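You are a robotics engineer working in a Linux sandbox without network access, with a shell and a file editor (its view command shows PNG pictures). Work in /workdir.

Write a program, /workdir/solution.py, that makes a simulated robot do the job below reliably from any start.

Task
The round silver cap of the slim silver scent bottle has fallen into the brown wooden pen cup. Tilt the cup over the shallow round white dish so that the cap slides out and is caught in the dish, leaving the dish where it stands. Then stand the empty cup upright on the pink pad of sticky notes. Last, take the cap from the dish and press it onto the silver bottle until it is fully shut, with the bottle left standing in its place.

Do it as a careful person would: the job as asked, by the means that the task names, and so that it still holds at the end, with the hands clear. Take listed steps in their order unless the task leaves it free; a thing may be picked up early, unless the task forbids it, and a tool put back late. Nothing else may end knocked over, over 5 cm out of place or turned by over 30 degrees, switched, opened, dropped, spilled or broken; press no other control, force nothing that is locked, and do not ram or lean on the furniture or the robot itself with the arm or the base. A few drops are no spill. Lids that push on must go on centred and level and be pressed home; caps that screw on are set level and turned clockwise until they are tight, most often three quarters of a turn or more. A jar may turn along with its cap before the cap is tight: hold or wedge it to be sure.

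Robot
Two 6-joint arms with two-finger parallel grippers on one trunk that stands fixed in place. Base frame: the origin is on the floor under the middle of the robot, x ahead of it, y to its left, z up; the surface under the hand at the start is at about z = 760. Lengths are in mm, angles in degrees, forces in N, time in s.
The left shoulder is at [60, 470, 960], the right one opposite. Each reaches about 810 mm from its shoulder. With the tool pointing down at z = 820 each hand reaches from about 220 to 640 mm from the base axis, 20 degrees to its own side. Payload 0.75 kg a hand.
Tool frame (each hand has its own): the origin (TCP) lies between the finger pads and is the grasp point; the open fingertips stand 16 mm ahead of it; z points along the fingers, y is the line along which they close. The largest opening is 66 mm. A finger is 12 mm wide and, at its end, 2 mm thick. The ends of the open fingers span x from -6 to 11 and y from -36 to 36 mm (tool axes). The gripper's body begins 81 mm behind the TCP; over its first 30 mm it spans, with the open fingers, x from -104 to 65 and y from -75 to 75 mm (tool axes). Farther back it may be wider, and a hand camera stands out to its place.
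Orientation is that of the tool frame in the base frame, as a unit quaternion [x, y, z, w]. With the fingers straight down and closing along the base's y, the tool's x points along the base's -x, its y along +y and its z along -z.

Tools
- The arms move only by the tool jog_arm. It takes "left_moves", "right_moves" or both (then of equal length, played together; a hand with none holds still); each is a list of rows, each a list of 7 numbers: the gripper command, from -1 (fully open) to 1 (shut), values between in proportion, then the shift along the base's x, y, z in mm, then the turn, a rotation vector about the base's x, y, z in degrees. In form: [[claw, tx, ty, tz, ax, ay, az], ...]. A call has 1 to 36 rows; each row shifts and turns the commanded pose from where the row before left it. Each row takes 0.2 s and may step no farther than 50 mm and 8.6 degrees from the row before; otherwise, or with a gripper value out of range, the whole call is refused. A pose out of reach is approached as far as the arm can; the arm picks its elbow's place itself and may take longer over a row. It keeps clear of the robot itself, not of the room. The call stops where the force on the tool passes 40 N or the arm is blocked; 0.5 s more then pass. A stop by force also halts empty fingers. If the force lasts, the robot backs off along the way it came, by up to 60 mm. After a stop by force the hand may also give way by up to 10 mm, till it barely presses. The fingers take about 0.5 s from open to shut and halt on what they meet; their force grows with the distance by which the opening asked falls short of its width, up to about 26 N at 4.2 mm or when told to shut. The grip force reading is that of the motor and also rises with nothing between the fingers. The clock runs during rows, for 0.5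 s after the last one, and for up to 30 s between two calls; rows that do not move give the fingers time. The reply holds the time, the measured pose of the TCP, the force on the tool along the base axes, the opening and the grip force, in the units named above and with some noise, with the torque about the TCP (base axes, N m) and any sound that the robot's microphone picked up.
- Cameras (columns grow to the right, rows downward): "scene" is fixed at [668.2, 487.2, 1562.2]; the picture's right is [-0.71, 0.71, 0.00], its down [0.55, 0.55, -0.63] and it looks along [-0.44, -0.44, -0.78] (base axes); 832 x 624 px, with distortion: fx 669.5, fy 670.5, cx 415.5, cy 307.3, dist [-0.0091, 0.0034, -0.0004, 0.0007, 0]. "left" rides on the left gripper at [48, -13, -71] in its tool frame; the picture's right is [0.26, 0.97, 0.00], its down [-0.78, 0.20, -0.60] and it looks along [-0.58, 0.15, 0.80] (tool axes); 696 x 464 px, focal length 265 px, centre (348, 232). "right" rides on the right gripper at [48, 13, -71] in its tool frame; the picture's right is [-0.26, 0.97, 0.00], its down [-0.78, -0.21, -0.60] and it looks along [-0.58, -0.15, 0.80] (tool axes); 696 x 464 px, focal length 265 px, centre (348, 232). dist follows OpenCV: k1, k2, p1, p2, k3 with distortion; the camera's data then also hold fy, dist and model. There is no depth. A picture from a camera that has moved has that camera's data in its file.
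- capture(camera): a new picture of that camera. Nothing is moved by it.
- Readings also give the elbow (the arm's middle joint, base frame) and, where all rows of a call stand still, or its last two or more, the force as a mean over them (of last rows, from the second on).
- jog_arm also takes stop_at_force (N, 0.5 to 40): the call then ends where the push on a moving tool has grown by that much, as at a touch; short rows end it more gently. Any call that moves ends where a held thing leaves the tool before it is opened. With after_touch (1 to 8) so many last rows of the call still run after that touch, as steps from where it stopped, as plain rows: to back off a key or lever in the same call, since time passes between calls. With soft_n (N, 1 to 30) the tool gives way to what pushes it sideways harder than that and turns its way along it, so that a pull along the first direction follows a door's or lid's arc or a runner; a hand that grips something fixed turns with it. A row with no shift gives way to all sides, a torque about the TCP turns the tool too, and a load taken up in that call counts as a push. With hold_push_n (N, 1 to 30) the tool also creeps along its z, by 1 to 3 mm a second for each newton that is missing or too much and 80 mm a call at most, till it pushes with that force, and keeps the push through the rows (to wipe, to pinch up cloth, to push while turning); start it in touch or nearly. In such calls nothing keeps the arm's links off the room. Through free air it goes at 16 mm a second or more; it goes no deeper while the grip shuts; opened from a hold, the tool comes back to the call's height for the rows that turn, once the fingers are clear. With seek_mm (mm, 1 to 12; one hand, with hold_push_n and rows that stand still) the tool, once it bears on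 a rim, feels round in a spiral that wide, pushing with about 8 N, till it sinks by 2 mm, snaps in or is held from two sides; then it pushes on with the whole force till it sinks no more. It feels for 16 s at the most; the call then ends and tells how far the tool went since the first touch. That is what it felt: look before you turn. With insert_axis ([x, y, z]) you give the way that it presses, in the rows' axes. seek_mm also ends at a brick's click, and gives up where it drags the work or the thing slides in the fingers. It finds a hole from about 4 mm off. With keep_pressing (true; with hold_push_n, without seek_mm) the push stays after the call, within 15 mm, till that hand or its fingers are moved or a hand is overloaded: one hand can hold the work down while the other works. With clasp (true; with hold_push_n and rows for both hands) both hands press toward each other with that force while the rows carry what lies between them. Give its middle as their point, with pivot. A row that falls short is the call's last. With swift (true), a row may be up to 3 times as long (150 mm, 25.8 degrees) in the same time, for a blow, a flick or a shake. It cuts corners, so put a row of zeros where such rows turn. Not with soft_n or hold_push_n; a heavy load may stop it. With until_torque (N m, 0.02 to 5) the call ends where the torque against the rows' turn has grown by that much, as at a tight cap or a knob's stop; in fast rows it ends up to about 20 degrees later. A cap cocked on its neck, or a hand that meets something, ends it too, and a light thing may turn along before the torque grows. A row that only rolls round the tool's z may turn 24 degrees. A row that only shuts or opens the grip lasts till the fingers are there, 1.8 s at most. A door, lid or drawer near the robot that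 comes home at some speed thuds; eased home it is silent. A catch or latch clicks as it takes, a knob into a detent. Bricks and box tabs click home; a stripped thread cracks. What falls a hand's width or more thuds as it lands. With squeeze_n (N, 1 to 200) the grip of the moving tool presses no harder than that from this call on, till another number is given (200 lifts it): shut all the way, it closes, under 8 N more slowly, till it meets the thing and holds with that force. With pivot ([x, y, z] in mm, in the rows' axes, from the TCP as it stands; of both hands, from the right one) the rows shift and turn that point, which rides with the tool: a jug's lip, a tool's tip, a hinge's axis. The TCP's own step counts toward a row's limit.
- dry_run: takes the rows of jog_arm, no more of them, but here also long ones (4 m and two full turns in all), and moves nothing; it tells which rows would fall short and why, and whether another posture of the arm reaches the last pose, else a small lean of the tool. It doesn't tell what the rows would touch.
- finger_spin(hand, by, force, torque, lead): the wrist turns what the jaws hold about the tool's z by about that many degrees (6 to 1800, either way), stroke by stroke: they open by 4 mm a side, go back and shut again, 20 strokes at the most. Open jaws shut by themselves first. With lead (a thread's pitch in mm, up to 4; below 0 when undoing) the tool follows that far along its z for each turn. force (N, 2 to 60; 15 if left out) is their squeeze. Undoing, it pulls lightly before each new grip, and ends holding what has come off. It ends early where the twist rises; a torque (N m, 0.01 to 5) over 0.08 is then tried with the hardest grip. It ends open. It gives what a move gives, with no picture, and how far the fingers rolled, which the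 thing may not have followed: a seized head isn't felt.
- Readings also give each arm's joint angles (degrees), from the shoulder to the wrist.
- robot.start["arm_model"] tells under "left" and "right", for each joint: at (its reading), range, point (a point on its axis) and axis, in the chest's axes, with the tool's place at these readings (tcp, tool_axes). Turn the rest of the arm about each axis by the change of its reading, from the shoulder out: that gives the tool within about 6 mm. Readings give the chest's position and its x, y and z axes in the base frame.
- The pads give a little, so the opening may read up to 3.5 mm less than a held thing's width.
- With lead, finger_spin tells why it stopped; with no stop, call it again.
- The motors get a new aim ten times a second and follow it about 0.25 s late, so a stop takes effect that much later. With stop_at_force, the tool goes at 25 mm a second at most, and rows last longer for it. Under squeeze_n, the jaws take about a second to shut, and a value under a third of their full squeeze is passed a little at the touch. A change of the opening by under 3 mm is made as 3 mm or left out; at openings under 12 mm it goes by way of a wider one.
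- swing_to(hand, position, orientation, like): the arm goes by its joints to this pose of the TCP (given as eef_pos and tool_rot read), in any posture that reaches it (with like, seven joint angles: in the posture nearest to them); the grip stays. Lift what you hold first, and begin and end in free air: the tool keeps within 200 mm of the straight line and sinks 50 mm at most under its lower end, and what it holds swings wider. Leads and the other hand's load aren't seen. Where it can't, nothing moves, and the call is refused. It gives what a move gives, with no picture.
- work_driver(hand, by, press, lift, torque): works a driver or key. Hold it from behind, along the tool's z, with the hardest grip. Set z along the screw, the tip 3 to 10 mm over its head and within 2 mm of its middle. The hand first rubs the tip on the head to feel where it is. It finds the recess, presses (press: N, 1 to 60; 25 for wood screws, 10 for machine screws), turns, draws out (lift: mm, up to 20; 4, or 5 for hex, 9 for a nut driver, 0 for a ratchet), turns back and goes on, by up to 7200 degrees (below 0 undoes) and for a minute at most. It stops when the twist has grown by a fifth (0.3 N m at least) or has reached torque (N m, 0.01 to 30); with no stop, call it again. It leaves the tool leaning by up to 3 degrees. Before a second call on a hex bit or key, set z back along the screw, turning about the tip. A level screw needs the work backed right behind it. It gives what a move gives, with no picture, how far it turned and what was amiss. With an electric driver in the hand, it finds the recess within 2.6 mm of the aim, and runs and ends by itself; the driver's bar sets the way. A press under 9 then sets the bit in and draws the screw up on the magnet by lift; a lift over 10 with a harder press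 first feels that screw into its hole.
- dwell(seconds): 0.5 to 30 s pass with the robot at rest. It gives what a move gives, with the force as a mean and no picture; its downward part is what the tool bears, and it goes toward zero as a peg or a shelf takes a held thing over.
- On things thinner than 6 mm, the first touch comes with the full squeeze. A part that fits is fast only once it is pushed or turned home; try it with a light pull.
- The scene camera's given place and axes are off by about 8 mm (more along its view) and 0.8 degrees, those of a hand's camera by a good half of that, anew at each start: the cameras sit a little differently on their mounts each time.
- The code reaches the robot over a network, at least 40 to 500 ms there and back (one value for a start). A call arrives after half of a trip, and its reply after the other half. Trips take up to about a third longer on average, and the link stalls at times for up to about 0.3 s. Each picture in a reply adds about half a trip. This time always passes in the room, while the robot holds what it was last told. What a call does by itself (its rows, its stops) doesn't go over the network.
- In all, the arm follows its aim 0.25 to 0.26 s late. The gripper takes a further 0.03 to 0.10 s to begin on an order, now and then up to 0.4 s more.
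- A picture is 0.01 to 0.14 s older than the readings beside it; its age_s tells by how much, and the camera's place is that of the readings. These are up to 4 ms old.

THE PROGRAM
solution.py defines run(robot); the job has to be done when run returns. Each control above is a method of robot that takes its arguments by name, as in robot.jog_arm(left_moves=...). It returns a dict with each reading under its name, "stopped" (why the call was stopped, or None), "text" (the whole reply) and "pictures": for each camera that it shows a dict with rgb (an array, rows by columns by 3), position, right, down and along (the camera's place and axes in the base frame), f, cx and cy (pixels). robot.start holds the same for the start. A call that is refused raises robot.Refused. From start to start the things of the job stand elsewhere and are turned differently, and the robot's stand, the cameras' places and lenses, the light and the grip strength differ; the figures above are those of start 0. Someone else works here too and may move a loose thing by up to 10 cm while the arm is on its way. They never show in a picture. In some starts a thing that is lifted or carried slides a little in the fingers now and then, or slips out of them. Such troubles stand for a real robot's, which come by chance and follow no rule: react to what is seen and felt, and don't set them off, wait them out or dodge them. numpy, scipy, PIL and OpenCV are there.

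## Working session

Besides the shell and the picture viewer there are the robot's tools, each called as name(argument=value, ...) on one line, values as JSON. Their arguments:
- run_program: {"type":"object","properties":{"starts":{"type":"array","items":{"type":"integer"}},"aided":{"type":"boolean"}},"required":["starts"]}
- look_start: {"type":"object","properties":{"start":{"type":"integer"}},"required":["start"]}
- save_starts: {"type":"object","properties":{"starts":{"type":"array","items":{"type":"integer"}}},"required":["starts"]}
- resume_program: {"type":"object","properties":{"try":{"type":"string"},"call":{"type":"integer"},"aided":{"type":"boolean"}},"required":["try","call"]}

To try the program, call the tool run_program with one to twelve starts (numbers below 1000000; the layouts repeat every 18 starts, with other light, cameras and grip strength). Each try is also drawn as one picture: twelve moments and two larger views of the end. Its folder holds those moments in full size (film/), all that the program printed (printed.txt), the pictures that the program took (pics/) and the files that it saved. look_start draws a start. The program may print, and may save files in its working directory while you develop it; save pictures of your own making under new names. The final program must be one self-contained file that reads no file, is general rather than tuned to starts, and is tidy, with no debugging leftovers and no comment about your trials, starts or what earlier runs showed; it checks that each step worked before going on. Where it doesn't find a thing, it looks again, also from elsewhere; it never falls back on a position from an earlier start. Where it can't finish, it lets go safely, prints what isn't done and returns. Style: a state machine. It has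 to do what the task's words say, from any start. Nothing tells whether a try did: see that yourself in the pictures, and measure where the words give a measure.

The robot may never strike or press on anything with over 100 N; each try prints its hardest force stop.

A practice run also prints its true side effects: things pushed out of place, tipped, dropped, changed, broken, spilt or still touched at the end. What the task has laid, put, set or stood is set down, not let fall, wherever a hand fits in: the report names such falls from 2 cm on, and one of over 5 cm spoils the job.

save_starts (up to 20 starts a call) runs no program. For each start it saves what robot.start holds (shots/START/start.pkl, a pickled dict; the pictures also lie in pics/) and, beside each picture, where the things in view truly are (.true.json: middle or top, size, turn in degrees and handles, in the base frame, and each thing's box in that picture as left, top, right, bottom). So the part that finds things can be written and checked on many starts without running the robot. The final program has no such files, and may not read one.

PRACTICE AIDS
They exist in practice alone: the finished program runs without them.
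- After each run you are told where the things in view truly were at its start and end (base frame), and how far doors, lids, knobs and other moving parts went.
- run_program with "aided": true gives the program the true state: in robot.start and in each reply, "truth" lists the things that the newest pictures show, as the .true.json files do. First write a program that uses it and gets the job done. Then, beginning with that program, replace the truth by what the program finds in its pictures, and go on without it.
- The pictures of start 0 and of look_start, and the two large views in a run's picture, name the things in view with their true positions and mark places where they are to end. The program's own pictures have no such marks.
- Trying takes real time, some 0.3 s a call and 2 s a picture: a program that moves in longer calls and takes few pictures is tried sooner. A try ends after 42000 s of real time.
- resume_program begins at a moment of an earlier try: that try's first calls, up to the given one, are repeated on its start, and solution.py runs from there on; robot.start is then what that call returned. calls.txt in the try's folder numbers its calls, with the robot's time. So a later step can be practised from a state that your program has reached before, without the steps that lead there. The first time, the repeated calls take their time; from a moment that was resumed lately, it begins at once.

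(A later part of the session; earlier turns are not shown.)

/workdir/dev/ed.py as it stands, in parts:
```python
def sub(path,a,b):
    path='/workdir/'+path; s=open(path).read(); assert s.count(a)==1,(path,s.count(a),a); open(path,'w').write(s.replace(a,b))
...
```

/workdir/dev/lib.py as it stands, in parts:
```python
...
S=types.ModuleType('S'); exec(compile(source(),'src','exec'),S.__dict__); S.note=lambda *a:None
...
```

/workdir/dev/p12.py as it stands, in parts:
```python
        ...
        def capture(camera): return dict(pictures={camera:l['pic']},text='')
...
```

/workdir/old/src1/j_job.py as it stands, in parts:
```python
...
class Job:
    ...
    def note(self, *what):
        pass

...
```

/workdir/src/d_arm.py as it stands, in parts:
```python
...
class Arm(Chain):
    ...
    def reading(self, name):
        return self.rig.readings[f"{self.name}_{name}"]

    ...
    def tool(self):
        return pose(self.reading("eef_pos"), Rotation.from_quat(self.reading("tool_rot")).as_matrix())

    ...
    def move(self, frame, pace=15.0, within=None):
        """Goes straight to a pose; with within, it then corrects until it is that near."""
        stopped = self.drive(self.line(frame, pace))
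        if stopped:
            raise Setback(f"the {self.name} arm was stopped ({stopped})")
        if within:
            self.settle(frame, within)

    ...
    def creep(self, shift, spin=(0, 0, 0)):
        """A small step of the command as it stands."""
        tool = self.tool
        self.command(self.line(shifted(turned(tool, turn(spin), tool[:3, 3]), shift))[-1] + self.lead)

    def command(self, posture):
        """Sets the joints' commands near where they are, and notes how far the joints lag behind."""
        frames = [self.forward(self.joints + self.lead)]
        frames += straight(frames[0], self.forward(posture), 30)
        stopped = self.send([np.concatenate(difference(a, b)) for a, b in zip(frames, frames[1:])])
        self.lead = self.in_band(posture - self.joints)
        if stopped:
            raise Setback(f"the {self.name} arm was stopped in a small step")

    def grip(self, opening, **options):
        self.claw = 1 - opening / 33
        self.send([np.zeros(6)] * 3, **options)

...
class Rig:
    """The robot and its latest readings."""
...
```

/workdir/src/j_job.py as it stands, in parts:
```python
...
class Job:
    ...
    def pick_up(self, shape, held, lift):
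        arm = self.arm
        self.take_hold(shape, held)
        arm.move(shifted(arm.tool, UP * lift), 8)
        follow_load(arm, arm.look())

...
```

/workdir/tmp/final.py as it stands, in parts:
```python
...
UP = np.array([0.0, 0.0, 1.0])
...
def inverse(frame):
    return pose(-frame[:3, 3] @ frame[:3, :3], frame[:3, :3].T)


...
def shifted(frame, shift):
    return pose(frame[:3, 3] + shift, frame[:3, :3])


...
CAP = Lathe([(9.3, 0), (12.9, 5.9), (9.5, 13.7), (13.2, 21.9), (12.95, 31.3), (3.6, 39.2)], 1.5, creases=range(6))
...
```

```bash
cd /workdir; sed -n 1750,2405p solution.py
```

```text
class Job:
    """The state machine. Each state is a method that checks its own result and gives the next state.
    A state that raises Setback is followed by recover, which goes on from what is not yet done.
    failures counts each arm's setbacks since something was last picked up."""
    MOST_SETBACKS, MOST_VISITS = 14, 12
    AIM_SHIFTS = ((0, 0), (1.3, 0), (-1.3, 0), (0, 0), (0.5, 1.2), (0.5, -1.2), (2.8, 0), (-2.8, 0))
    PRESS_SHIFTS = ((0, 0), (0, -3), (0, 3), (-3, 0), (3, 0))

    def __init__(self, robot):
        self.rig = Rig(robot)
        self.layout = Layout(self.rig)
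        self.arm = self.rig.arms[0]
        self.done, self.cap_is_out = set(), False
        self.plan = self.gauge = self.cap = self.cup_home = self.first_views = self.handy = None
        self.aim_shifts, self.press_shifts = itertools.cycle(self.AIM_SHIFTS), itertools.cycle(self.PRESS_SHIFTS)
        self.unparked_views, self.sights, self.blind_headings, self.rests_tried = [], [], [], np.zeros(len(CAP_RESTS))
        self.visits, self.failures = collections.Counter(), collections.Counter()

    def run(self):
        state = self.begin
        while state:
            name = state.__name__
            self.visits[name] += 1
            try:
                if self.visits[name] > (self.MOST_SETBACKS if name in ("recover", "survey") else self.MOST_VISITS):
                    print(f"Giving up: {name} has been tried too often.")
                    break
                state = state()
            except (Setback, np.linalg.LinAlgError, cv2.error) as setback:
                print(f"Setback in {name}: {setback}.")
                self.failures[self.arm] += 1
                state = self.recover
        self.let_go()
        for step in (POURED, STOOD, SHUT):
            print("Done:" if step in self.done else "Not done:", step)

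    # -- moving about

    def room(self):
        return self.layout.room_for(self.arm)

    def travel(self, arm, goal):
        steepest = 180 if self.cap_is_out or self.failures[self.arm] > 4 else 75
        path = route(arm, self.layout.room_for(arm), arm.joints, goal, max(arm.opening, 20), arm.load, steepest)
        if path is None:
            raise Setback(f"the {arm.name} arm has no free way")
        arm.run(path)

    def park(self, arm):
        if np.abs(arm.joints - PARKED).max() > 7:
            self.travel(arm, PARKED)

    def set_off(self, plan, otherwise="there is no way to do it"):
        """Takes up a plan and goes to where it begins, with the other arm out of the way."""
        if not plan:
            raise Setback(otherwise)
        self.plan, self.arm = plan, self.arm if self.arm.load else plan.arm
        self.park(self.rig.other(plan.arm))
        self.travel(plan.arm, plan.path[0])

    def either_arm(self, planner, room=None):
        """The better of the two arms' plans. The arm that is out already is favoured, unless it keeps failing."""
        def merit(plan):
            return plan.merit + 4 * (plan.arm is self.arm) - 25 * max(0, self.failures[plan.arm] - 1)

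        plans = [planner(arm, room or self.layout.room()) for arm in self.rig.arms]
        return max(filter(None, plans), key=merit, default=None)

    def hand_views(self):
        return [arm.look() for arm in self.rig.arms]

    def anything_moved(self):
        return bool(self.layout.recheck(self.layout.scene()))

    def take_hold(self, shape, held):
        arm = self.arm
        arm.grip(0)
        if not 1.2 * shape.radius < arm.opening < 2.4 * shape.radius:
            raise Setback(f"the fingers missed the {NAMES[shape]}")
        arm.load = Load(shape, held)
        self.failures.clear()
        self.layout.places.pop(shape, None)

    def pick_up(self, shape, held, lift):
        arm = self.arm
        self.take_hold(shape, held)
        arm.move(shifted(arm.tool, UP * lift), 8)
        follow_load(arm, arm.look())

    def set_down(self, support, place, target, opening):
        """Lowers the load until it touches, and lets go of it.
        target gives the tool's pose for a place of the support."""
        arm, best = self.arm, 0.0
        for rise, doubt in ((22, 17), (10, 10), (-4, 3)):
            view = arm.look()
            follow_load(arm, view)
            if support:
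                view.hide(carry(arm.tool, arm.load.points), 4)
                seen = seek(view, support, place, doubt, 2)
                telling = seen.share > 0.5 or seen.share > 0.15 and seen.fit > best + 0.2
                if seen.fit > GOOD_FIT[support] - 0.12 * (support is DISH) and telling:
                    place, best = seen.frame, seen.fit
                elif not best and seen.share > 0.3:
                    raise self.layout.miss(support)
            if rise > 0:
                arm.move(shifted(target(place), UP * rise), 5, within=2)
            else:
                arm.lower(shifted(target(place), UP * rise))
        thing, arm.load = arm.held, None
        arm.grip(opening)
        return thing, place

    # -- looking round

    def begin(self):
        self.unparked_views = [self.layout.scene()]
        for arm in self.rig.arms:
            arm.calibrate()
            arm.run(blend(arm.joints, PARKED, 4))
            if arm.mount_fit < 1.15:
                arm.calibrate()
        return self.survey

    def survey(self):
        """Looks for the things that are unknown or in doubt: in the scene, and then with a free hand.
        A parked arm may hide a thing, so the scene from before the arms were parked counts the first time too.
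        A thing that keeps being missed where the scene shows it is left to the hand now and then."""
        layout = self.layout
        view = layout.scene()
        views, self.unparked_views = [view, *self.unparked_views], []
        self.first_views, self.handy = self.first_views or [view, *self.hand_views()], None
        layout.recheck(view)
        wanted = [CUP, DISH, PAD, CAPPED if CAPPED in layout.places else BOTTLE]
        missing = [shape for shape in wanted if (shape not in layout.places or shape in layout.doubted)
                   and not (self.arm.load and self.arm.load.shape is shape)
                   and (shape in layout.doubted and layout.misses[shape] % 3 == 0 or not layout.find(views, shape))]
        layout.doubted.clear()
        if CUP in missing and not self.arm.load and self.cup_stuck_in_hand():
            missing.remove(CUP)
        places = [layout[shape][:3, 3] for shape in missing if shape in layout.places]
        for place in [*places, *block((470, 470), (-80, 360), (TABLE, TABLE), 220)]:
            look = missing and self.either_arm(lambda arm, room: not arm.load and lookout(arm, room, place))
            if look:
                self.set_off(look)
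                view = look.arm.look()
                missing = [shape for shape in missing if not layout.find_by_hand(view, shape)]
        return self.next_step()

    def cup_stuck_in_hand(self):
        """Takes hold of the cup again if it has stuck between open fingers, and gives whether it has."""
        for arm in self.rig.arms:
            view = arm.look().with_nothing_hidden()
            seen = best_hold(view, CUP, arm.tool, swung_cup_seeds(view, arm.tool))
            if seen and seen.sure:
                self.arm = arm
                self.take_hold(CUP, inverse(arm.tool) @ seen.frame)
                return True
        return False

    def next_step(self):
        """The state that is due. A cup that has swung its mouth round to the palm,
        or keeps causing setbacks, is first put down and taken anew."""
        load, places = self.arm.load, self.layout.places
        if CUP in places and PAD in places:
            if places[CUP][2, 2] < 0.9 or size((places[CUP] - places[PAD])[:2, 3]) > 25:
                self.done.discard(STOOD)
        if load and load.shape is CUP:
            if self.failures[self.arm] > 3:
                return self.lower_load
            if load.frame[0, 2] > -0.45 or self.failures[self.arm] == 3:
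                return self.put_cup_down
            return self.reach_pad if self.cap_is_out else self.reach_dish
        if load:
            return self.reach_bottle if STOOD in self.done else self.lay_cap
        if not self.cap_is_out or STOOD not in self.done:
            return self.reach_cup
        if SHUT in self.done:
            return self.finish
        return self.reach_top if CAPPED in places else self.find_cap

    # -- the cup

    def cup_plan(self, cup):
        """The best grasp of the cup. An arm that can both pour and stand it is preferred;
        else the arms share the work."""
        layout = self.layout
        rest = layout.room(but={CUP: None})

        def planner(arm, room):
            grasp = best_of(cup_grasps(arm, room, cup))
            if not grasp:
                return None
            load = Load(CUP, inverse(grasp.end) @ cup)
            steps = [(cup_pour, layout[DISH]), (cup_stand, pad_top(layout[PAD]))][self.cap_is_out:]
            moves = [step(arm, rest, load, place) for step, place in steps]
            grasp.leads_on = bool(moves[0])
            if grasp.leads_on:
                grasp.lead_into(moves[0])
            for (step, place), move, cost in zip(steps, moves, (1000, 100)):
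                farther = shifted(place, unit((place[:3, 3] - arm.shoulder) * [1, 1, 0]) * 25)
                grasp.merit += move.merit - 25 * (not step(arm, rest, load, farther)) if move else -cost
            return grasp

        return self.either_arm(planner, layout.room(but={CUP: cup}))

    def reach_cup(self):
        plan = self.cup_plan(self.layout[CUP])
        if not plan:
            raise self.layout.miss(CUP, "cannot be taken where it is seen")
        self.set_off(plan)
        self.arm.grip(66)
        return self.reach_cup if self.anything_moved() else self.take_cup

    def take_cup(self):
        arm, cup = self.arm, self.layout[CUP]
        held = inverse(self.plan.end) @ cup
        for step, doubt in ((1, 19), (2, 4), (3, 3), (3, 2)):
            seen = seek(arm.look(), CUP, cup, doubt, 2.5)
            if seen.fit < GOOD_FIT[CUP]:
                raise self.layout.miss(CUP)
            cup = seen.frame
            self.layout.measured(CUP, cup)
            arm.move(cup_approach(cup @ inverse(held), cup[:3, 2])[step], 8, within=2)
        self.cup_home = cup[:3, 3]
        self.done.discard(STOOD)
        self.pick_up(CUP, held, 20)
        lean = turn_vector(align(arm.held[:3, 2], UP))
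        if size(lean) > 60:
            arm.move(shifted(turned(arm.tool, turn(lean - 50 * unit(lean)), arm.tool[:3, 3]), UP * 30), 8)
        return self.next_step()

    def reach_dish(self):
        plan = cup_pour(self.arm, self.room(), self.arm.load, self.layout[DISH])
        if not plan:
            return self.put_cup_down
        return self.pour if self.bring_cup(plan) else self.next_step()

    def pour(self):
        arm, path = self.arm, self.plan.path
        for tilt, posture in zip(POURING_TILTS[1:], path[1:]):
            arm.run(blend(arm.joints, posture, 2 if tilt <= 90 else 0.35))
            if tilt == 90:
                arm.settle(arm.forward(posture), 3)
        back = [raised(arm, posture, 25) for posture in path[::-1]]
        arm.run([step for a, b in zip([arm.joints, *back], back) for step in blend(a, b)])
        follow_load(arm, arm.look())
        return self.check_dish

    def check_dish(self):
        """Looks for the cap in the dish. If the dish stays hidden, that is left to the closer look later on."""
        layout = self.layout
        plan = cup_stand(self.arm, self.room(), self.arm.load, pad_top(layout[PAD]))
        for posture in [plan.path[0], PARKED] if plan else [PARKED]:
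            self.travel(self.arm, posture)
            view = layout.scene()
            in_sight = view.agreement(DISH, layout[DISH])[1]
            if in_sight > 0.9:
                break
        layout.recheck(view)
        if self.dish_glitters(view):
            self.done.add(POURED)
        self.cap_is_out = POURED in self.done or in_sight < 0.75 or self.visits["pour"] >= 3
        return self.next_step()

    def dish_glitters(self, view):
        dish = track(view, DISH, self.layout[DISH], 5, 0.7).frame
        glitter = glitter_spot(view, dish, dish[:3, 3], 36)[1]
        return glitter > CAP_GLITTER

    def reach_pad(self):
        plan = cup_stand(self.arm, self.room(), self.arm.load, pad_top(self.layout[PAD]))
        if not plan:
            return self.put_cup_down
        return self.stand_cup if self.bring_cup(plan) else self.next_step()

    def bring_cup(self, plan):
        """Goes to where a plan for the held cup begins. Gives whether the plan still holds there."""
        arm, load = self.arm, self.arm.load
        self.set_off(plan)
        follow_load(arm, arm.look())
        return not arm.load.differs(load) and not self.anything_moved()

    def leave_cup(self, cup):
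        self.layout.places[CUP] = settled(cup)
        for frame in cup_parting(self.arm, self.layout.room(but={CUP: cup}), cup):
            self.arm.move(frame, 8)

    def left_standing(self, view, cup, support):
        """The pose of the cup where it was let go. If it has come along with the fingers, they take hold of it."""
        seen = track(view, CUP, pose(cup[:3, 3], align(cup[:3, 2], support[:3, 2]) @ cup[:3, :3]), 9, 3)
        if seen.fit > GOOD_FIT[CUP]:
            return seen.frame
        raise Setback("the cup has stuck between the fingers") if self.cup_stuck_in_hand() else self.layout.miss(CUP)

    def stand_cup(self):
        arm, plan, layout = self.arm, self.plan, self.layout
        cup, pad = self.set_down(PAD, layout[PAD],
                                 lambda pad: stood(arm.load, pad_top(pad), plan.heading, plan.lean), 66)
        self.leave_cup(cup)
        view = arm.look()
        cup = self.left_standing(view, cup, pad)
        view.hide(carry(cup, CUP.hull), 3)
        under = shifted(pad, UP * (cup - pad_top(pad))[2, 3])
        seen = track(view, PAD, under, 10, 2)
        if seen.fit > GOOD_FIT[PAD] and seen.share > 0.15:
            under = seen.frame
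        place = carry(inverse(pad_top(under)), cup[:3, 3])
        layout.places[CUP] = pose(carry(pad_top(layout[PAD]), place * [1, 1, 0]), standing(cup)[:3, :3])
        centred = size(place[:2]) < min(8 + 4 * self.visits["stand_cup"], 20)
        if centred and angle_between(cup[:3, 2], pad[:3, 2]) < 8:
            self.done.add(STOOD)
        return self.next_step()

    def put_cup_down(self):
        """Sets the cup on a free spot, if possible on one from which an arm can take it on.
        A cup that has turned too far in the fingers to be stood is laid on its side."""
        arm, plans = self.arm, []
        for leans, spot in itertools.product((STANDING_LEANS, [LYING_LEAN]), free_spots(self.room(), self.cup_home)):
            if plans and (plans[-1].leads_on or plans[0].lean not in leans):
                break
            plan = cup_stand(arm, self.room(), arm.load, spot, leans)
< truncated lines 322-345 >
...notes how."""
        layout = self.layout
        at_dish = size(place[:2] - layout[DISH][:2, 3]) < 10
        best, cap = 1.0 if at_dish else 1.2, None
        for _ in range(most):
            look = self.either_arm(lambda arm, room: overlook(arm, room, np.r_[place[:2], TABLE], self.sights))
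            if not look:
                break
            self.set_off(look)
            self.sights.append(look.sight)
            view, dish = self.arm.look(), layout[DISH]
            if at_dish:
                dish = self.measure_dish(view)
                place = dish[:3, 3]
            elif size(place[:2] - layout[BOTTLE][:2, 3]) < 90:
                view.hide(carry(track(view, BOTTLE, layout[BOTTLE], 15, 2).frame, BOTTLE.hull))
            spot, glitter = glitter_spot(view, dish, place, 42)
            seen = glitter > CAP_GLITTER - 0.1 and search_cap(view, dish, spot)
            if seen and seen.merit > best:
                best, cap = seen.merit, inverse(dish) @ seen.frame
                if seen.merit > 1.3 and seen.share > 0.98:
                    break
        if cap is None:
            return False
        level = pose(layout[DISH][:3, 3])
        self.cap, self.sights = resting(level @ cap, level), []
        return True

    def measure_dish(self, view):
        seen = seek(view, DISH, self.layout[DISH], 15, 2)
        if seen.fit < GOOD_FIT[DISH] - 0.12:
            raise self.layout.miss(DISH)
        dish = pose(seen.frame[:3, 3], align(UP, seen.frame[:3, 2]))
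        self.layout.measured(DISH, dish)
        return dish

    def find_cap(self):
        if self.look_for_cap(self.layout[DISH][:3, 3], 3):
            self.done.add(POURED)
            return self.reach_cap
        return self.search_table

    def search_table(self):
        """Looks for the cap wherever something new glitters, and at the foot of the bottle if it has been there.
        A cap that has never been seen is taken to be still in the cup."""
        layout = self.layout
        self.park(self.arm)
        view = layout.scene()
        view.hide(carry(layout[BOTTLE], BOTTLE.hull), 6)
        if self.dish_glitters(view):
            raise Setback("the cap is not made out in the dish")
        places = layout.strays([view, *self.hand_views()], self.first_views)
        if self.visits["hook_cap"]:
            places.append(layout[BOTTLE][:3, 3])
        if any(self.look_for_cap(place, 2) for place in places):
            return self.reach_cap
        if self.cap is not None:
            raise Setback("the cap is nowhere to be seen")
        self.done.discard(POURED)
        self.cap_is_out = False
        return self.next_step()

    def reach_cap(self):
        """Goes for a grasp that leads on to the bottle, or else for one from which the cap can be laid better."""
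        cap, dish, bottle = self.cap, self.layout[DISH], self.layout[BOTTLE]
        plan = self.either_arm(lambda arm, room: cap_plan(arm, room, cap, cap_holds(arm, room, bottle)))
        if not plan:
            handy = self.handy_rests()
            plan = self.either_arm(lambda arm, room: cap_turning(arm, room, cap, dish, handy))
        self.set_off(plan, "no hand can take the cap as it lies")
        self.arm.grip(plan.opening)
        return self.take_cap

    def take_cap(self):
        arm, cap = self.arm, self.cap
        held = inverse(self.plan.end) @ cap
        for step, doubt in ((1, 10), (2, 3), (3, 2), (4, 2)):
            view = arm.look()
            seen = track(view, CAP, cap, doubt, 3, kind=GlitteringSighting)
            if step == 1:
                seen = self.second_opinion(view, seen)
                if angle_between(seen.frame[:3, 2], cap[:3, 2]) > 22 and seen.merit > 1.1:
                    turning = align(cap[:3, 2], seen.frame[:3, 2])
                    self.cap = resting(turned(cap, turning, carry(cap, CAP.middle)), self.layout[DISH])
                    return self.reach_cap
            if seen.merit < 0.8:
                raise Setback("the cap is not where it was")
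            cap = pose(seen.frame[:3, 3], align(cap[:3, 2], seen.frame[:3, 2]) @ cap[:3, :3])
            arm.move(cap_approach(cap @ inverse(held))[step], 6, within=1.5 if step > 1 else 3)
        self.cap = cap
        self.pick_up(CAP, held, 35)
        if cap_purchase(arm.load) < 2.5 and self.visits["put_cap_back"] < 3:
            return self.put_cap_back
        return self.next_step() if POURED in self.done else self.lay_cap

    def put_cap_back(self):
        """Lowers a cap that has slid out to the fingertips to where it lay, so that it can be taken anew."""
        arm = self.arm
        self.set_down(None, self.cap, lambda cap: shifted(arm.tool, carry(cap - arm.held, CAP.middle)), 36)
        arm.move(cap_approach(arm.tool)[0], 8)
        return self.next_step()

    def second_opinion(self, view, seen):
        """Searches afresh, from this second side, which way the cap points."""
        expected = carry(self.cap, CAP.middle)
        spot = view.at_height(view.pixels(carry(seen.frame, CAP.middle)), expected[2])
        other = search_cap(view, shifted(self.layout[DISH], spot - expected), spot)
        return other if other and other.merit > seen.merit + 0.12 else seen

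    def handy_rests(self):
        """The merits of the ways in which the cap can rest; those that were tried already count for less."""
        layout = self.layout
        if self.handy is None and BOTTLE in layout.places:
            self.handy = handiness(self.rig.arms, layout.room(), layout[DISH], layout[BOTTLE])
        return (0 if self.handy is None else self.handy) - 20 * self.rests_tried

    def lay_cap(self):
        arm, dish = self.arm, self.layout[DISH]
        plan = cap_laying(arm, self.layout.room(), arm.load, dish, self.handy_rests())
        if not plan:
            return self.lower_load
        self.set_off(plan)
        self.rests_tried += [axis @ CAP_RESTS[plan.rest] > 0.9 for axis in CAP_RESTS]
        self.set_down(DISH, dish, lambda dish: laid(arm.load, dish, plan.end[:3, :3], plan.axis), 36)
        arm.move(cap_approach(arm.tool)[0], 8)
        return self.next_step()

    # -- the bottle

    def reach_bottle(self):
        arm, load, bottle = self.arm, self.arm.load, self.layout[BOTTLE]
        if self.gauge and self.gauge.lost:
            self.blind_headings.append(self.gauge.heading)
            self.gauge = None
        plan = cap_fitting(arm, self.layout.room(), load, bottle, self.blind_headings)
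        if not plan:
            return self.lay_cap
        self.set_off(plan)
        self.gauge = Gauge(arm, bottle, plan.heading, slack=0.03 * len(self.blind_headings))
        if not self.gauge.measure(19):
            arm.move(shifted(arm.tool, UP * 15 - arm.tool[:3, 2] * 25), 8)
            if not self.gauge.measure(33):
                raise self.layout.miss(BOTTLE)
            self.layout.places[BOTTLE] = pose((*carry(self.gauge.bottle, UP * NECK)[:2], TABLE))
            return self.reach_bottle
        return self.reach_bottle if arm.load.differs(load) else self.post_watcher

    def post_watcher(self):
        arm, watcher, bottle = self.arm, self.rig.other(self.arm), self.layout[BOTTLE]
        room = self.layout.room([ball for posture in self.plan.path[::2] for ball in arm.balls(posture)])
        post = watch_post(watcher, room, bottle, self.plan.heading + 8 * arm.sign)
        if post:
            with contextlib.suppress(Setback):
                self.travel(watcher, post.path[0])
                watcher.grip(66)
                self.gauge.post(watcher)
        return self.bring_cap_over

    def bring_cap_over(self):
        arm, gauge = self.arm, self.gauge
        arm.move(cap_descent(arm, arm.load, gauge.bottle, gauge.heading)[1], 8, within=4)
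        return self.hook_cap if gauge.measure(5) and gauge.within_reach() else self.reach_bottle

    def hook_cap(self):
        """Comes down in small steps, and stops before a rim that lands on the neck bears on it."""
        arm, gauge = self.arm, self.gauge
        shift = about_z(gauge.heading) @ [*next(self.aim_shifts), 0]
        self.rig.sounds.clear()
        for height in (28, 18):
            arm.move(shifted(gauge.target(height), shift), 6)
        arm.brace(gauge.target(-8))
        looks, behind, gain = [13, 8], 0.0, 0.0
        for _ in range(90):
            if looks and gauge.foot[2] < looks[0]:
                looks = [height for height in looks if height < gauge.foot[2]]
                if not gauge.measure(2):
                    return self.lift_cap_off
            height = gauge.foot[2]
            if height < -5.5 or behind > (4.5 if gain < 0.5 else 6.5):
                break
            here, below = (gauge.target(each)[:3, 3] + shift for each in (height, height - 1.5))
            arm.creep(below - here + (0.4 if height > 3 else 0.2) * (here - arm.tool[:3, 3]),
                      0.3 * (height > 8) * difference(arm.tool, gauge.target(height))[1])
            gain = height - gauge.foot[2]
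            behind = max(0.0, 0.9 * behind + (1.5 - gain) * np.interp(height, [2.5, 4, 8, 10], [1, 0.45, 0.45, 0]))
        follow_load(arm, arm.look())
        return self.level_cap if gauge.foot[2] < -4 else self.lift_cap_off

    def lift_cap_off(self):
        arm, gauge = self.arm, self.gauge
        arm.move(shifted(arm.tool, arm.held[:3, 2] * 22), 5, within=7)
        ready = not gauge.lost and gauge.measure(3) and gauge.watcher and gauge.within_reach()
        return self.hook_cap if ready else self.reach_bottle

    def level_cap(self):
        """Turns the hooked cap upright about the neck inside it, and lets it drop on."""
        arm, hooked, pivot = self.arm, self.arm.tool, carry(self.arm.held, UP * 3)
        lean = turn_vector(align(arm.held[:3, 2], self.gauge.bottle[:3, 2]))
        for share in (0.25, 0.5, 0.75, 1.0):
            target = shifted(turned(hooked, turn(share * lean), pivot), -UP * 3 * share)
            arm.move(target, 4)
            arm.settle(shifted(target, UP * min(0.0, (arm.tool - target)[2, 3])), 2.5)
            if self.gauge.foot[2] > -2.5 and not self.rig.heard("snap"):
                return self.lift_cap_off
        if not (self.rig.heard("snap") or self.gauge.measure(3) and self.gauge.on_neck):
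            return self.lift_cap_off
        arm.load = None
        self.layout.places[CAPPED] = self.layout.places.pop(BOTTLE)
        arm.grip(45)
        arm.move(cap_approach(arm.tool)[0], 8)
        self.park(self.rig.other(arm))
        return self.reach_top

    def reach_top(self):
        self.set_off(self.either_arm(lambda arm, room: cap_press(arm, room, self.layout[CAPPED])),
                     "no hand can press on the cap")
        self.arm.grip(0)
        return self.press_cap

    def press_cap(self):
        """Presses with the fingertips until the cap is heard to snap, and keeps them from pushing sideways.
        A press off its middle only cocks the cap, so each further press aims a little differently."""
        arm, bottle, axes = self.arm, self.layout[CAPPED], self.plan.end[:3, :3]
        shift = about_z(heading_of(axes[:, 2])) @ [*next(self.press_shifts), 0]
        for height, doubt in ((22, 17), (12, 4), (6, 2)):
            view = arm.look()
            seen = seek(view, CAPPED, bottle, doubt, 2, pivot=UP * CAPPED.height)
            if seen.fit < 0.7 and seek(view, BOTTLE, bottle, doubt, 2, pivot=UP * NECK).fit > seen.fit + 0.15:
                self.layout.places[BOTTLE] = self.layout.places.pop(CAPPED)
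                raise Setback("the cap is not on the bottle")
            if seen.fit < GOOD_FIT[CAPPED]:
                raise self.layout.miss(CAPPED)
            bottle = seen.frame
            arm.move(shifted(over_cap(bottle, axes, height), shift), 5, within=2)
        touch = over_cap(bottle, axes, 0)[:3, 3] + shift
        for _ in range(50):
            arm.creep((touch - arm.tool[:3, 3]) * [0.5, 0.5, 0] - UP * 2)
            force = arm.reading("force")
            if force[2] > 33 or size(force) > 37 or self.rig.heard("snap") or arm.tool[2, 3] < touch[2] - 12:
                break
        for _ in range(30):
            arm.creep((touch - arm.tool[:3, 3]) * [0.5, 0.5, 0] + UP * 4)
            if arm.tool[2, 3] > touch[2] + 4:
                break
        arm.move(over_cap(bottle, axes, 40), 8)
        if not self.rig.heard("snap"):
            return self.press_cap
        self.done.add(SHUT)
        return self.finish

    def finish(self):
        for arm in self.rig.arms:
            self.park(arm)
        self.layout.recheck(self.layout.scene())
        state = self.next_step()
        return None if state == self.finish else state

    # -- when something goes wrong

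    def back_off(self, arm):
        """Frees a hand from whatever it is at."""
        if arm.load and arm.opening < arm.load.shape.radius:
            arm.load = None
        if arm.tool[2, 3] > TABLE + 200:
            return
        if arm.load:
            away = arm.held[:3, 2] if arm.held[2, 2] > 0.8 else UP
            arm.move(shifted(arm.tool, away * 30), 8)
        else:
            arm.grip(min(66, arm.opening + 14))
            arm.move(shifted(arm.tool, UP * 10 - arm.tool[:3, 2] * 60), 8)

    def recover(self):
        for arm in (self.arm, self.rig.other(self.arm)):
            with contextlib.suppress(Setback):
                self.back_off(arm)
        for arm in (self.rig.other(self.arm), self.arm):
            with contextlib.suppress(Setback):
                self.park(arm)
        return self.survey

    def lower_load(self):
        """Lowers the load until it touches, however it sits in the fingers, and opens the hand."""
        arm = self.arm
        if arm.load.shape is CAP:
            place = self.layout[DISH][:3, 3] + UP * 8
        else:
            place = free_spots(self.room(), self.cup_home)[0][:3, 3]
        self.set_off(overlook(arm, self.room(), place + UP * 40, rolls=[0]), "there is no room to put it down")
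        points = carry(arm.tool, arm.load.points)
        down = shifted(arm.tool, place - np.r_[points[:, :2].mean(0), points[:, 2].min()])
        arm.move(shifted(down, UP * 30), 8)
        arm.lower(shifted(down, -UP * (5 if arm.load.shape is CAP else 15)))
        shape, thing, arm.load = arm.load.shape, arm.held, None
        arm.grip(min(66, arm.opening + 14))
        if shape is CUP:
            self.leave_cup(thing)
        return self.recover

    def let_go(self):
        """Puts down whatever is still held, and takes both hands out of the way."""
        self.failures[self.arm] += 5
        for careful in (True, True, False, False):
            if self.arm.load:
                state = self.put_cup_down if self.arm.load.shape is CUP else self.lay_cap
                with contextlib.suppress(Setback):
                    (state if careful else self.lower_load)()
        self.recover()


def run(robot):
    Job(robot).run()
```

```bash
cd /workdir; ls src; cat dev/build.py; cat dev/stub.py; cat dev/ed.py; sed -n 1074,1162p solution.py
```

```text
a_base.py
b_shapes.py
c_vision.py
d_arm.py
e_room.py
f_plans.py
g_find.py
h_table.py
i_gauge.py
j_job.py
"""Builds the self-contained solution from src/."""
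import glob,re,sys
parts=[open(f).read().strip('\n') for f in sorted(glob.glob('/workdir/src/[a-z]_*.py'))]
text='\n\n\n'.join(parts)+'\n'
text=''.join(ln for ln in text.splitlines(True) if not ln.strip().startswith('note('))
assert 'note(' not in text
compile(text,'solution','exec')
for k,ln in enumerate(text.splitlines()):
    if len(ln)>120: print('long',k+1,len(ln),ln.strip()[:60])
open(sys.argv[1] if len(sys.argv)>1 else '/workdir/tmp/final.py','w').write(text)
print(len(text.splitlines()),'lines')
import sys; sys.path.insert(0,'/workdir/dev')
from h import run
def sub(path,a,b):
    path='/workdir/'+path; s=open(path).read(); assert s.count(a)==1,(path,s.count(a),a); open(path,'w').write(s.replace(a,b))
def between(path,a,b,new):
    path='/workdir/'+path; s=open(path).read(); assert s.count(a)==1,(path,s.count(a),a); i=s.index(a); j=s.index(b,i+len(a)) if b else len(s); open(path,'w').write(s[:i]+new+s[j:])
def cap_hold(heading, pitch, roll, depth=7.0):
    """The tool's pose in the frame of the cap that it holds."""
    axes = aim(heading, pitch, roll)
    return pose(UP * 24 - axes @ [3, 0, depth], axes)


def cap_purchase(load):
    """How far inside the edges of the fingers' pads the held cap's widest part lies."""
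    x, _, z = carry(load.frame, np.outer(np.linspace(22, 31, 7), UP)).T
    depth = 16 - z
    return float(np.min([depth, x + 2 + 0.36 * depth, 7.7 - x + 0.2 * depth], 0).max())


def cap_approach(grasp):
    return [shifted(grasp, -grasp[:3, 2] * back) for back in (60, 35, 18, 8, 0)]


def cap_grasps(arm, room, cap, pitch, roll, least=-0.5):
    """Grasps from which the upright cap would be held at this pitch and roll of the tool."""
    for heading in range(0, 360, 10):
        if (cap @ cap_hold(heading, pitch, roll))[2, 2] > -0.55:
            continue
        for opening, depth, cost in ((42, 6, 0), (36, 6, 2), (35, 8, 5), (35, 11, 9)):
            grasp = cap @ cap_hold(heading, pitch, roll, depth)
            move = feasible(arm, room, cap_approach(grasp), opening, least=least)
            if move:
                move.opening = opening
                move.merit -= cost + 12 * abs(grasp[2, 1])
                yield move
                break


def on_bottle(load, bottle, heading, height, lean=0.0):
    """The tool's pose, of the given heading, at which the held cap's foot is at a height over the bottle's neck
    and the cap leans away from the hand. A leaning cap comes down aslant, so that its rim hooks over the neck."""
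    axes = leaning(load, bottle, heading, lean)
    ahead, left, _ = about_z(heading).T
    foot = carry(bottle, UP * (NECK + height)) + (ahead + 0.25 * left) * SLANT * height * lean / HOOKING_LEAN
    return pose(foot - axes @ load.frame[:3, 3], axes)


def cap_descent(arm, load, bottle, heading):
    """Poses from beside the bottle, where the camera sees it past the cap, to over its nozzle."""
    over = on_bottle(load, bottle, heading, 24, HOOKING_LEAN)
    beside = pose(carry(bottle, UP * 110) - over[:3, :3] @ [15, 42 * arm.sign, 85], over[:3, :3])
    nearer = shifted(over, (beside - over)[:3, 3] * [0.45, 0.45, 0])
    return [beside, nearer, over]


def cap_hooking(load, bottle, heading):
    """Poses from the leaning cap over the neck to the level cap on it."""
    return [on_bottle(load, bottle, heading, -8, lean) for lean in (HOOKING_LEAN, 8, 0)]


def cap_fitting(arm, room, load, bottle, shunned=()):
    """How to hook the held cap over the bottle's neck, level it and draw the hand away;
    if possible not from one of the shunned headings."""
    if load.frame[0, 2] > -0.35 or load.frame[2, 2] > 0.25 or cap_purchase(load) < 1:
        return None
    moves = []
    for heading in arm.radial(bottle[:3, 3]) + np.arange(0, 360, 12):
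        frames = cap_descent(arm, load, bottle, heading) + cap_hooking(load, bottle, heading)
        move = feasible(arm, room, frames, 40, touching=[BOTTLE], least=3)
        away = move and arm.trace(cap_approach(move.end)[::-1], move.path[-1], 4)
        if away and room.clearance(arm, away, touching=[BOTTLE]) > 0:
            move.heading = heading
            move.merit -= sum(max(0.0, 15 - 0.6 * abs(wrap(heading - each))) for each in shunned)
            moves.append(move)
    return best_of(moves)


def cap_holds(arm, room, bottle):
    """The pitches at which an arm could hold the cap and put it on the bottle, with their merits."""
    fittings = {pitch: cap_fitting(arm, room, Load(CAP, inverse(cap_hold(0, pitch, 0))), bottle) for pitch in CAP_HOLDS}
    return {pitch: fitting.merit - CAP_HOLDS[pitch] for pitch, fitting in fittings.items() if fitting}


def cap_plan(arm, room, cap, holds):
    """The best grasp of the cap in one of the holds."""
    plans = []
    for pitch, merit in holds.items():
        grasp = best_of(cap_grasps(arm, room, cap, pitch, 0))
        if grasp:
            grasp.merit += merit
            plans.append(grasp)
    return best_of(plans)


def in_dish(axes, dish):
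```

```bash
cd /workdir; cat dev/spy.py | head -150; for r in 089 090 091 092 093; do echo == $r; cat runs/${r}_start700/printed.txt | tail -30; done
```

```text
"""Wraps the robot so that every call and picture is logged (development only)."""
import pickle,numpy as np,cv2,os
class Spy:
    def __init__(s,robot):
        s._r=robot; s.start=robot.start; s.Refused=robot.Refused; s.truth={}; s.tag=''; s.last=robot.start; s.n=0; s.calls=0; s.f=open('log.pks','wb'); s.g=open('moves.pks','wb'); s.note(robot.start)
        if 'left_eef_pos' in s.start:
            for c,p in s.start.get('pictures',{}).items(): s.dump(c,p,s.start)
    def note(s,r):
        for t in r.get('truth') or []: s.truth[t['name']]=t
    def dump(s,c,p,r):
        q=dict(p); q['rgb']=cv2.imencode('.png',np.asarray(p['rgb']),[cv2.IMWRITE_PNG_COMPRESSION,1])[1]
        pickle.dump(dict(tag=s.tag,cam=c,pic=q,truth=r.get('truth'),call=s.calls,read={k:v for k,v in s.last.items() if k not in('pictures','truth','text')}),s.f); s.f.flush(); s.n+=1
    def __getattr__(s,name):
        def f(**kw):
            try: r=getattr(s._r,name)(**kw)
            except s.Refused as e:
                print('   [REFUSED',name,e,np.round(kw.get('like',0),1),']'); raise
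            s.note(r); s.calls+=1
            if name=='capture': s.dump(kw['camera'],r['pictures'][kw['camera']],r)
            elif 'left_eef_pos' in r:
                s.last=r; pickle.dump(dict(call=s.calls,tag=s.tag,name=name,kw=kw,read={k:v for k,v in r.items() if k not in('pictures','truth','text')}),s.g); s.g.flush()
            snd=[l for l in r['text'].split('\n') if any(w in l.lower() for w in('sound','heard','click','thud','microph'))]
            if snd or r.get('stopped'): print('   [call',s.calls,name,r.get('stopped'),snd,']')
            return r
        return f
def read_log(path):
    out=[]
    with open(path,'rb') as f:
        while True:
            try: l=pickle.load(f)
            except Exception: break
            l['pic']['rgb']=cv2.imdecode(l['pic']['rgb'],1); out.append(l)
    return out
== 089
[353.3, 34.2, 787.1] [-1.1, -1.2, -8.1] [58.1, 49.4, 0.0, 66.2, 6.4, 51.3, 154.3] 42.2
[('dish', [351.0, 50.0, 772.0], 0), (' cap', [356.0, 48.0, 780.0], 90)]
== 090
[354.5, 36.7, 781.7] [12.3, 18.6, -2.6] [58.0, 49.3, 0.0, 67.9, 7.2, 47.6, 154.4] 42.2
[('dish', [351.0, 50.0, 772.0], 0), (' cap', [356.0, 49.0, 780.0], 90)]
== 091
[354.4, 36.9, 781.3] [11.6, 17.3, -0.5] [58.0, 48.8, 0.0, 69.1, 7.5, 46.1, 153.7] 41.8
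[('dish', [351.0, 50.0, 772.0], 0), (' cap', [356.0, 49.0, 780.0], 90)]
== 092
[354.9, 37.1, 781.1] [6.3, 6.8, 18.1] [58.0, 49.0, 0.0, 68.8, 7.2, 46.3, 154.2] 41.4
[('dish', [351.0, 51.0, 772.0], 0), (' cap', [356.0, 49.0, 780.0], 90)]
== 093
[355.9, 37.5, 781.1] [-4.4, -10.7, 11.8] [58.0, 49.0, 0.0, 68.8, 7.4, 45.9, 153.7] 23.6
[('dish', [344.0, 53.0, 772.0], 0), (' cap', [357.0, 49.0, 780.0], 90)]
```

```bash
cd /workdir; ls runs/092_start700 runs/093_start700; cat runs/092_start700/solution.py 2>/dev/null | head -30; tail -5 runs/092_start700/calls.txt; echo; tail -3 runs/093_start700/calls.txt; cat dev/h.py
```

```text
runs/092_start700:
calls.txt
film
film.png
pics
printed.txt
solution.py

runs/093_start700:
calls.txt
film
film.png
pics
printed.txt
solution.py
def run(robot):
    s=robot.start
    print(*[s.get('right_'+k) for k in('eef_pos','force','joint angles','gripper_width')])
    r=robot.capture(camera='right')
    print([(t['name'][-4:],t['centre'],t.get('tilt')) for t in r['truth'] if t['name'] in('trinket dish','silver bottle cap')])
136 364.1 s jog_arm
137 365.2 s jog_arm
138 366.4 s jog_arm
139 367.5 s jog_arm
140 367.9 s capture

139 367.5 s jog_arm
140 369.2 s jog_arm
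141 369.6 s capture
"""Harness: runs the Job with logging; truth is only printed, never used."""
import sys; sys.path.insert(0,'/workdir/dev')
from lib import *
import traceback
N=dict(cup='wooden pen cup',dish='trinket dish',pad='sticky notes',bottle='silver scent bottle',cap='silver bottle cap')
SHOW=dict(down='cup pad cap',cup='cup',load='*',pad='pad cup',stood='cup pad',moved='cup dish pad bottle cap',cap='cap dish',purchase='dish',dish='dish',tilt='cup cap dish',glitter='cap dish',bottle='rel',cross='rel',hooked='rel',level='rel',capped='rel',push='rel',lift='rel')
def fmt(w):
    if isinstance(w,S.Sighting): return f'<{w.fit:.2f}/{w.share:.2f} {w.frame[:3,3].round(1)} h{heading_of(w.frame[:3,2]):.0f} t{angle_between(w.frame[:3,2],UP):.0f}>'
    if isinstance(w,S.Move): return f"{w.arm.name} {w.path[-1].round()} spare {w.spare:.0f} pitch {90-angle_between(w.end[:3,2],-UP):.0f} "+' '.join(f'{k}={getattr(w,k):.0f}' for k in('heading','lean','rest','opening') if hasattr(w,k))
    if isinstance(w,tuple): return ' '.join(map(fmt,w))
    if isinstance(w,(float,np.floating)): return f'{w:.2f}'
    if isinstance(w,np.ndarray): return str(w.round(1))
    return str(w)
def start(robot,Job=None,first=None,peek=False):
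    so=sys.stdout; dbg=open('dbg.txt','w',buffering=1); spy=Spy(robot); job=(Job or S.Job)(spy); trail=[]; aided='truth' in robot.start; k=[0]
    def tell(keys):
        T=spy.truth; out=[]
        for key in keys.split():
            if key=='*': key=S.NAMES[job.arm.load.shape]
            if key=='rel' and N['cap'] in T and N['bottle'] in T: c,b=T[N['cap']],T[N['bottle']]; out.append(f"{np.array(c['centre'])-b['centre']+[0,0,40]} t{c['tilt']} b{b['tilt']}")
            elif N.get(key) in T: out.append(f"{key} {T[N[key]]['centre']} t{T[N[key]].get('tilt')}")
        return ' '.join(out)
    def note(what,*w):
        if what=='state': spy.tag=w[0]; print('--',w[0],spy.calls,job.rig.readings['time'],file=dbg); return
        if what=='trail': trail.append('%.1f,%.1f,%.1f(%.0f)'%(*w[0],w[1],w[2])); return
        if what=='hooked': print('   ',*trail[-12:],file=dbg); trail.clear()
        if aided and peek:
            if what=='tilt' and w[0] in(90,130,153): job.rig.picture('scene')
            elif what=='tilt': return
            if what in('push','lift'):
                k[0]+=1
                if k[0]%4==0: job.arm.look()
        print(spy.calls,what,*map(fmt,w),'|',tell(SHOW.get(what,'')),file=dbg)
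    class Tee:
        def write(s,t):
            dbg.write(t)
            if t.startswith(('Setback','Giving','Not')): so.write(t[:110]+' ')
            if t.startswith('Done'): so.write('+')
        def flush(s): pass
    S.note=note; sys.stdout=Tee()
    if first: job.begin=types.MethodType(first,job)
    try: job.run()
    except Exception: traceback.print_exc(file=dbg); print(traceback.format_exc()[-300:],file=so)
    finally: sys.stdout=so
def run(robot):
    import experiments
    start(robot,experiments.BY_START.get(int(os.getcwd().split('start')[-1])) if 'start' in os.getcwd() else None)
```

```bash
cd /workdir; grep -n "settle\|note(" src/d_arm.py; grep -n -A32 "def take_cap" src/j_job.py; grep -n -A42 "def press_cap" src/j_job.py; cat dev/lib.py | head -40
```

```text
204:            self.settle(frame, within)
213:    def settle(self, frame, within):
273:        note("mount", self.mount_fit, self.mount[:3, 3])
439:    def take_cap(self):
440-        arm, cap = self.arm, self.cap
441-        held = inverse(self.plan.end) @ cap
442-        for step, doubt in ((1, 10), (2, 3), (3, 2), (4, 2)):
443-            view = arm.look()
444-            seen = track(view, CAP, cap, doubt, 3, kind=GlitteringSighting)
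445-            note("cap", seen, seen.merit)
446-            if step == 1:
447-                seen = self.second_opinion(view, seen)
448-                if angle_between(seen.frame[:3, 2], cap[:3, 2]) > 22 and seen.merit > 1.1:
449-                    turning = align(cap[:3, 2], seen.frame[:3, 2])
450-                    self.cap = resting(turned(cap, turning, carry(cap, CAP.middle)), self.layout[DISH])
451-                    return self.reach_cap
452-            if seen.merit < 0.8:
453-                raise Setback("the cap is not where it was")
454-            cap = pose(seen.frame[:3, 3], align(cap[:3, 2], seen.frame[:3, 2]) @ cap[:3, :3])
455-            arm.move(cap_approach(cap @ inverse(held))[step], 6, within=1.5 if step > 1 else 3)
456-        self.cap = cap
457-        self.pick_up(CAP, held, 35)
458-        note("purchase", cap_purchase(arm.load))
459-        if cap_purchase(arm.load) < 2.5 and self.visits["put_cap_back"] < 3:
460-            return self.put_cap_back
461-        return self.next_step() if POURED in self.done else self.lay_cap
462-
463-    def put_cap_back(self):
464-        """Lowers a cap that has slid out to the fingertips to where it lay, so that it can be taken anew."""
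465-        arm = self.arm
466-        self.set_down(None, self.cap, lambda cap: shifted(arm.tool, carry(cap - arm.held, CAP.middle)), 36)
467-        arm.move(cap_approach(arm.tool)[0], 8)
468-        return self.next_step()
469-
470-    def second_opinion(self, view, seen):
471-        """Searches afresh, from this second side, which way the cap points."""
592:    def press_cap(self):
593-        """Presses with the fingertips until the cap is heard to snap, and keeps them from pushing sideways.
594-        A press off its middle only cocks the cap, so each further press aims a little differently."""
595-        arm, bottle, axes = self.arm, self.layout[CAPPED], self.plan.end[:3, :3]
596-        shift = about_z(heading_of(axes[:, 2])) @ [*next(self.press_shifts), 0]
597-        for height, doubt in ((22, 17), (12, 4), (6, 2)):
598-            view = arm.look()
599-            seen = seek(view, CAPPED, bottle, doubt, 2, pivot=UP * CAPPED.height)
600-            note("capped", seen)
601-            if seen.fit < 0.7 and seek(view, BOTTLE, bottle, doubt, 2, pivot=UP * NECK).fit > seen.fit + 0.15:
602-                self.layout.places[BOTTLE] = self.layout.places.pop(CAPPED)
603-                raise Setback("the cap is not on the bottle")
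604-            if seen.fit < GOOD_FIT[CAPPED]:
605-                raise self.layout.miss(CAPPED)
606-            bottle = seen.frame
607-            arm.move(shifted(over_cap(bottle, axes, height), shift), 5, within=2)
608-        touch = over_cap(bottle, axes, 0)[:3, 3] + shift
609-        for _ in range(50):
610-            arm.creep((touch - arm.tool[:3, 3]) * [0.5, 0.5, 0] - UP * 2)
611-            note("push", arm.tool[:3, 3] - touch, arm.reading("force"))
612-            force = arm.reading("force")
613-            if force[2] > 33 or size(force) > 37 or self.rig.heard("snap") or arm.tool[2, 3] < touch[2] - 12:
614-                break
615-        for _ in range(30):
616-            arm.creep((touch - arm.tool[:3, 3]) * [0.5, 0.5, 0] + UP * 4)
617-            note("lift", arm.tool[:3, 3] - touch, arm.reading("force"))
618-            if arm.tool[2, 3] > touch[2] + 4:
619-                break
620-        arm.move(over_cap(bottle, axes, 40), 8)
621-        if not self.rig.heard("snap"):
622-            return self.press_cap
623-        self.done.add(SHUT)
624-        return self.finish
625-
626-    def finish(self):
627-        for arm in self.rig.arms:
628-            self.park(arm)
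629-        self.layout.recheck(self.layout.scene())
630-        state = self.next_step()
631-        return None if state == self.finish else state
632-
633-    # -- when something goes wrong
634-
import sys,glob,pickle,json,types,time,os
import numpy as np, cv2
np.set_printoptions(suppress=True,linewidth=200,precision=2)
def source(): return ''.join(open(f).read() for f in sorted(glob.glob('/workdir/src/[a-z]_*.py')))
S=types.ModuleType('S'); exec(compile(source(),'src','exec'),S.__dict__); S.note=lambda *a:None
globals().update({k:v for k,v in S.__dict__.items() if not k.startswith('__')})
def rundir(run):
    r,_,s=str(run).partition('_'); return glob.glob(f'/workdir/runs/{int(r):03d}_'+(f'start{s}' if s else '*'))[0]
from spy import Spy,read_log
def load(run):
    d=rundir(run)
    return read_log(d+'/log.pks') if os.path.exists(d+'/log.pks') else pickle.load(open(d+'/log.pkl','rb'))
def shot(s):
    d=pickle.load(open(f'/workdir/shots/{s}/start.pkl','rb'))
    return d,{t['name']:t for c in('left','right','scene') for t in json.load(open(f'/workdir/shots/{s}/pics/000_{c}.true.json'))['things']}
S_NAMES=S.NAMES if hasattr(S,'NAMES') else None
NAMES=dict(cup='wooden pen cup',dish='trinket dish',pad='sticky notes',bottle='silver scent bottle',cap='silver bottle cap')
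def tpose(t): return pose([*t['centre'][:2],t['foot_top_z'][0]],about_z(t['yaw']))
def draw(view,items,at=None,z=3,w=400,h=400,text='',gamma=1):
    im=np.clip(255*(view.image[:,:,::-1]/255)**gamma,0,255).astype(np.uint8); im[view.free==0]//=2
    c=view.pixels(np.array(at,float)) if at is not None else np.array(im.shape[1::-1])/2
    o=np.array([w/2,h/2])-c*z; im=cv2.warpAffine(im,np.c_[np.eye(2)*z,o],(w,h),flags=cv2.INTER_CUBIC)
    for k,(sh,f) in enumerate(items):
        _,u,_=view.outline(sh,f)
        for a in u[view.shows(u)]: cv2.circle(im,tuple(((a*z+o)*16).astype(int)),14,[(0,255,0),(0,0,255),(255,128,0),(0,255,255)][k%4],-1,cv2.LINE_AA,4)
    cv2.putText(im,text,(4,16),0,.5,(0,255,255),1,cv2.LINE_AA); return im
def sheet(ims,cols,path='/workdir/tmp/m.png'):
    ims=list(ims)
    while len(ims)%cols: ims.append(np.zeros_like(ims[0]))
    cv2.imwrite(path,np.vstack([np.hstack(ims[i:i+cols]) for i in range(0,len(ims),cols)]))
def tool_of(read,h): return pose(read[h+'_eef_pos'],Rotation.from_quat(read[h+'_tool_rot']).as_matrix())
def mount_of(start,h):
    v=View(start['pictures'][h]); T=tool_of(start,h); F=Fingers(start[h+'_gripper_width'])
    pr=Prior(T,5,.5); best=None
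    for c in sweep(v,F,[shifted(T,d*unit(T[:3,3]-v.eye)) for d in(-10,-6,-3,0,3,6,10)],35,3):
        c=refine([v],F,c,pr); a=v.agreement(F,c)[0]
        if best is None or a>best[0]: best=(a,c)
    return T,best[1],best[0]
def hand_view(l,corr):
    h=l['cam']; T=tool_of(l['read'],h); v=View(l['pic']); v.camera=T@corr@inverse(T)@v.camera
```

```bash
cd /workdir/dev; cat > /tmp/e.py <<'EOF'
import sys; sys.path.insert(0,'/workdir/dev')
from ed import *
sub('src/d_arm.py','''    def command(self, posture):
''','''    def ease_off(self, place, pace):
        """Takes the push off what the tool bears on: it rises in small steps until it has passed a place."""
        for _ in range(30):
            self.creep((place - self.tool[:3, 3]) * [0.5, 0.5, 0] + UP * pace)
            note("lift", self.tool[:3, 3] - place, self.reading("force"))
            if self.tool[2, 3] > place[2]:
                return

    def command(self, posture):
''')
sub('src/j_job.py','''        for _ in range(30):
            arm.creep((touch - arm.tool[:3, 3]) * [0.5, 0.5, 0] + UP * 4)
            note("lift", arm.tool[:3, 3] - touch, arm.reading("force"))
            if arm.tool[2, 3] > touch[2] + 4:
                break
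''','''        arm.ease_off(touch + UP * 4, 4)
''')
sub('src/j_job.py','''        self.cap = cap
        self.pick_up(CAP, held, 35)
''','''        fingers_bear_on_something = (arm.tool - cap @ inverse(held))[2, 3] > 1.5
        note("short", (arm.tool - cap @ inverse(held))[:3, 3], arm.reading("force"))
        if fingers_bear_on_something:
            arm.ease_off(arm.tool[:3, 3] + UP * 0.7, 2)
        self.cap = cap
        self.pick_up(CAP, held, 35)
''')
EOF
python3 /tmp/e.py; cd ..; cat > solution.py <<'EOF'
import sys; sys.path.insert(0,'/workdir/dev')
from lib import *
def run(robot):
    rig=S.Rig(robot); arm=rig.arms[1]; arm.claw=1-42/33
    S.note=lambda *a: print(*a)
    def tell():
        r=robot.capture(camera='right')
        print(arm.tool[:3,3],arm.reading('force'),arm.opening,[(t['name'][-4:],t['centre'],t.get('tilt')) for t in r['truth'] if t['name'] in('trinket dish','silver bottle cap')])
    tell()
    arm.ease_off(arm.tool[:3,3]+UP*0.7,2); tell()
    arm.grip(0); tell()
    arm.move(shifted(arm.tool,UP*35),8); tell()
EOF
```

```text
(no output)
```

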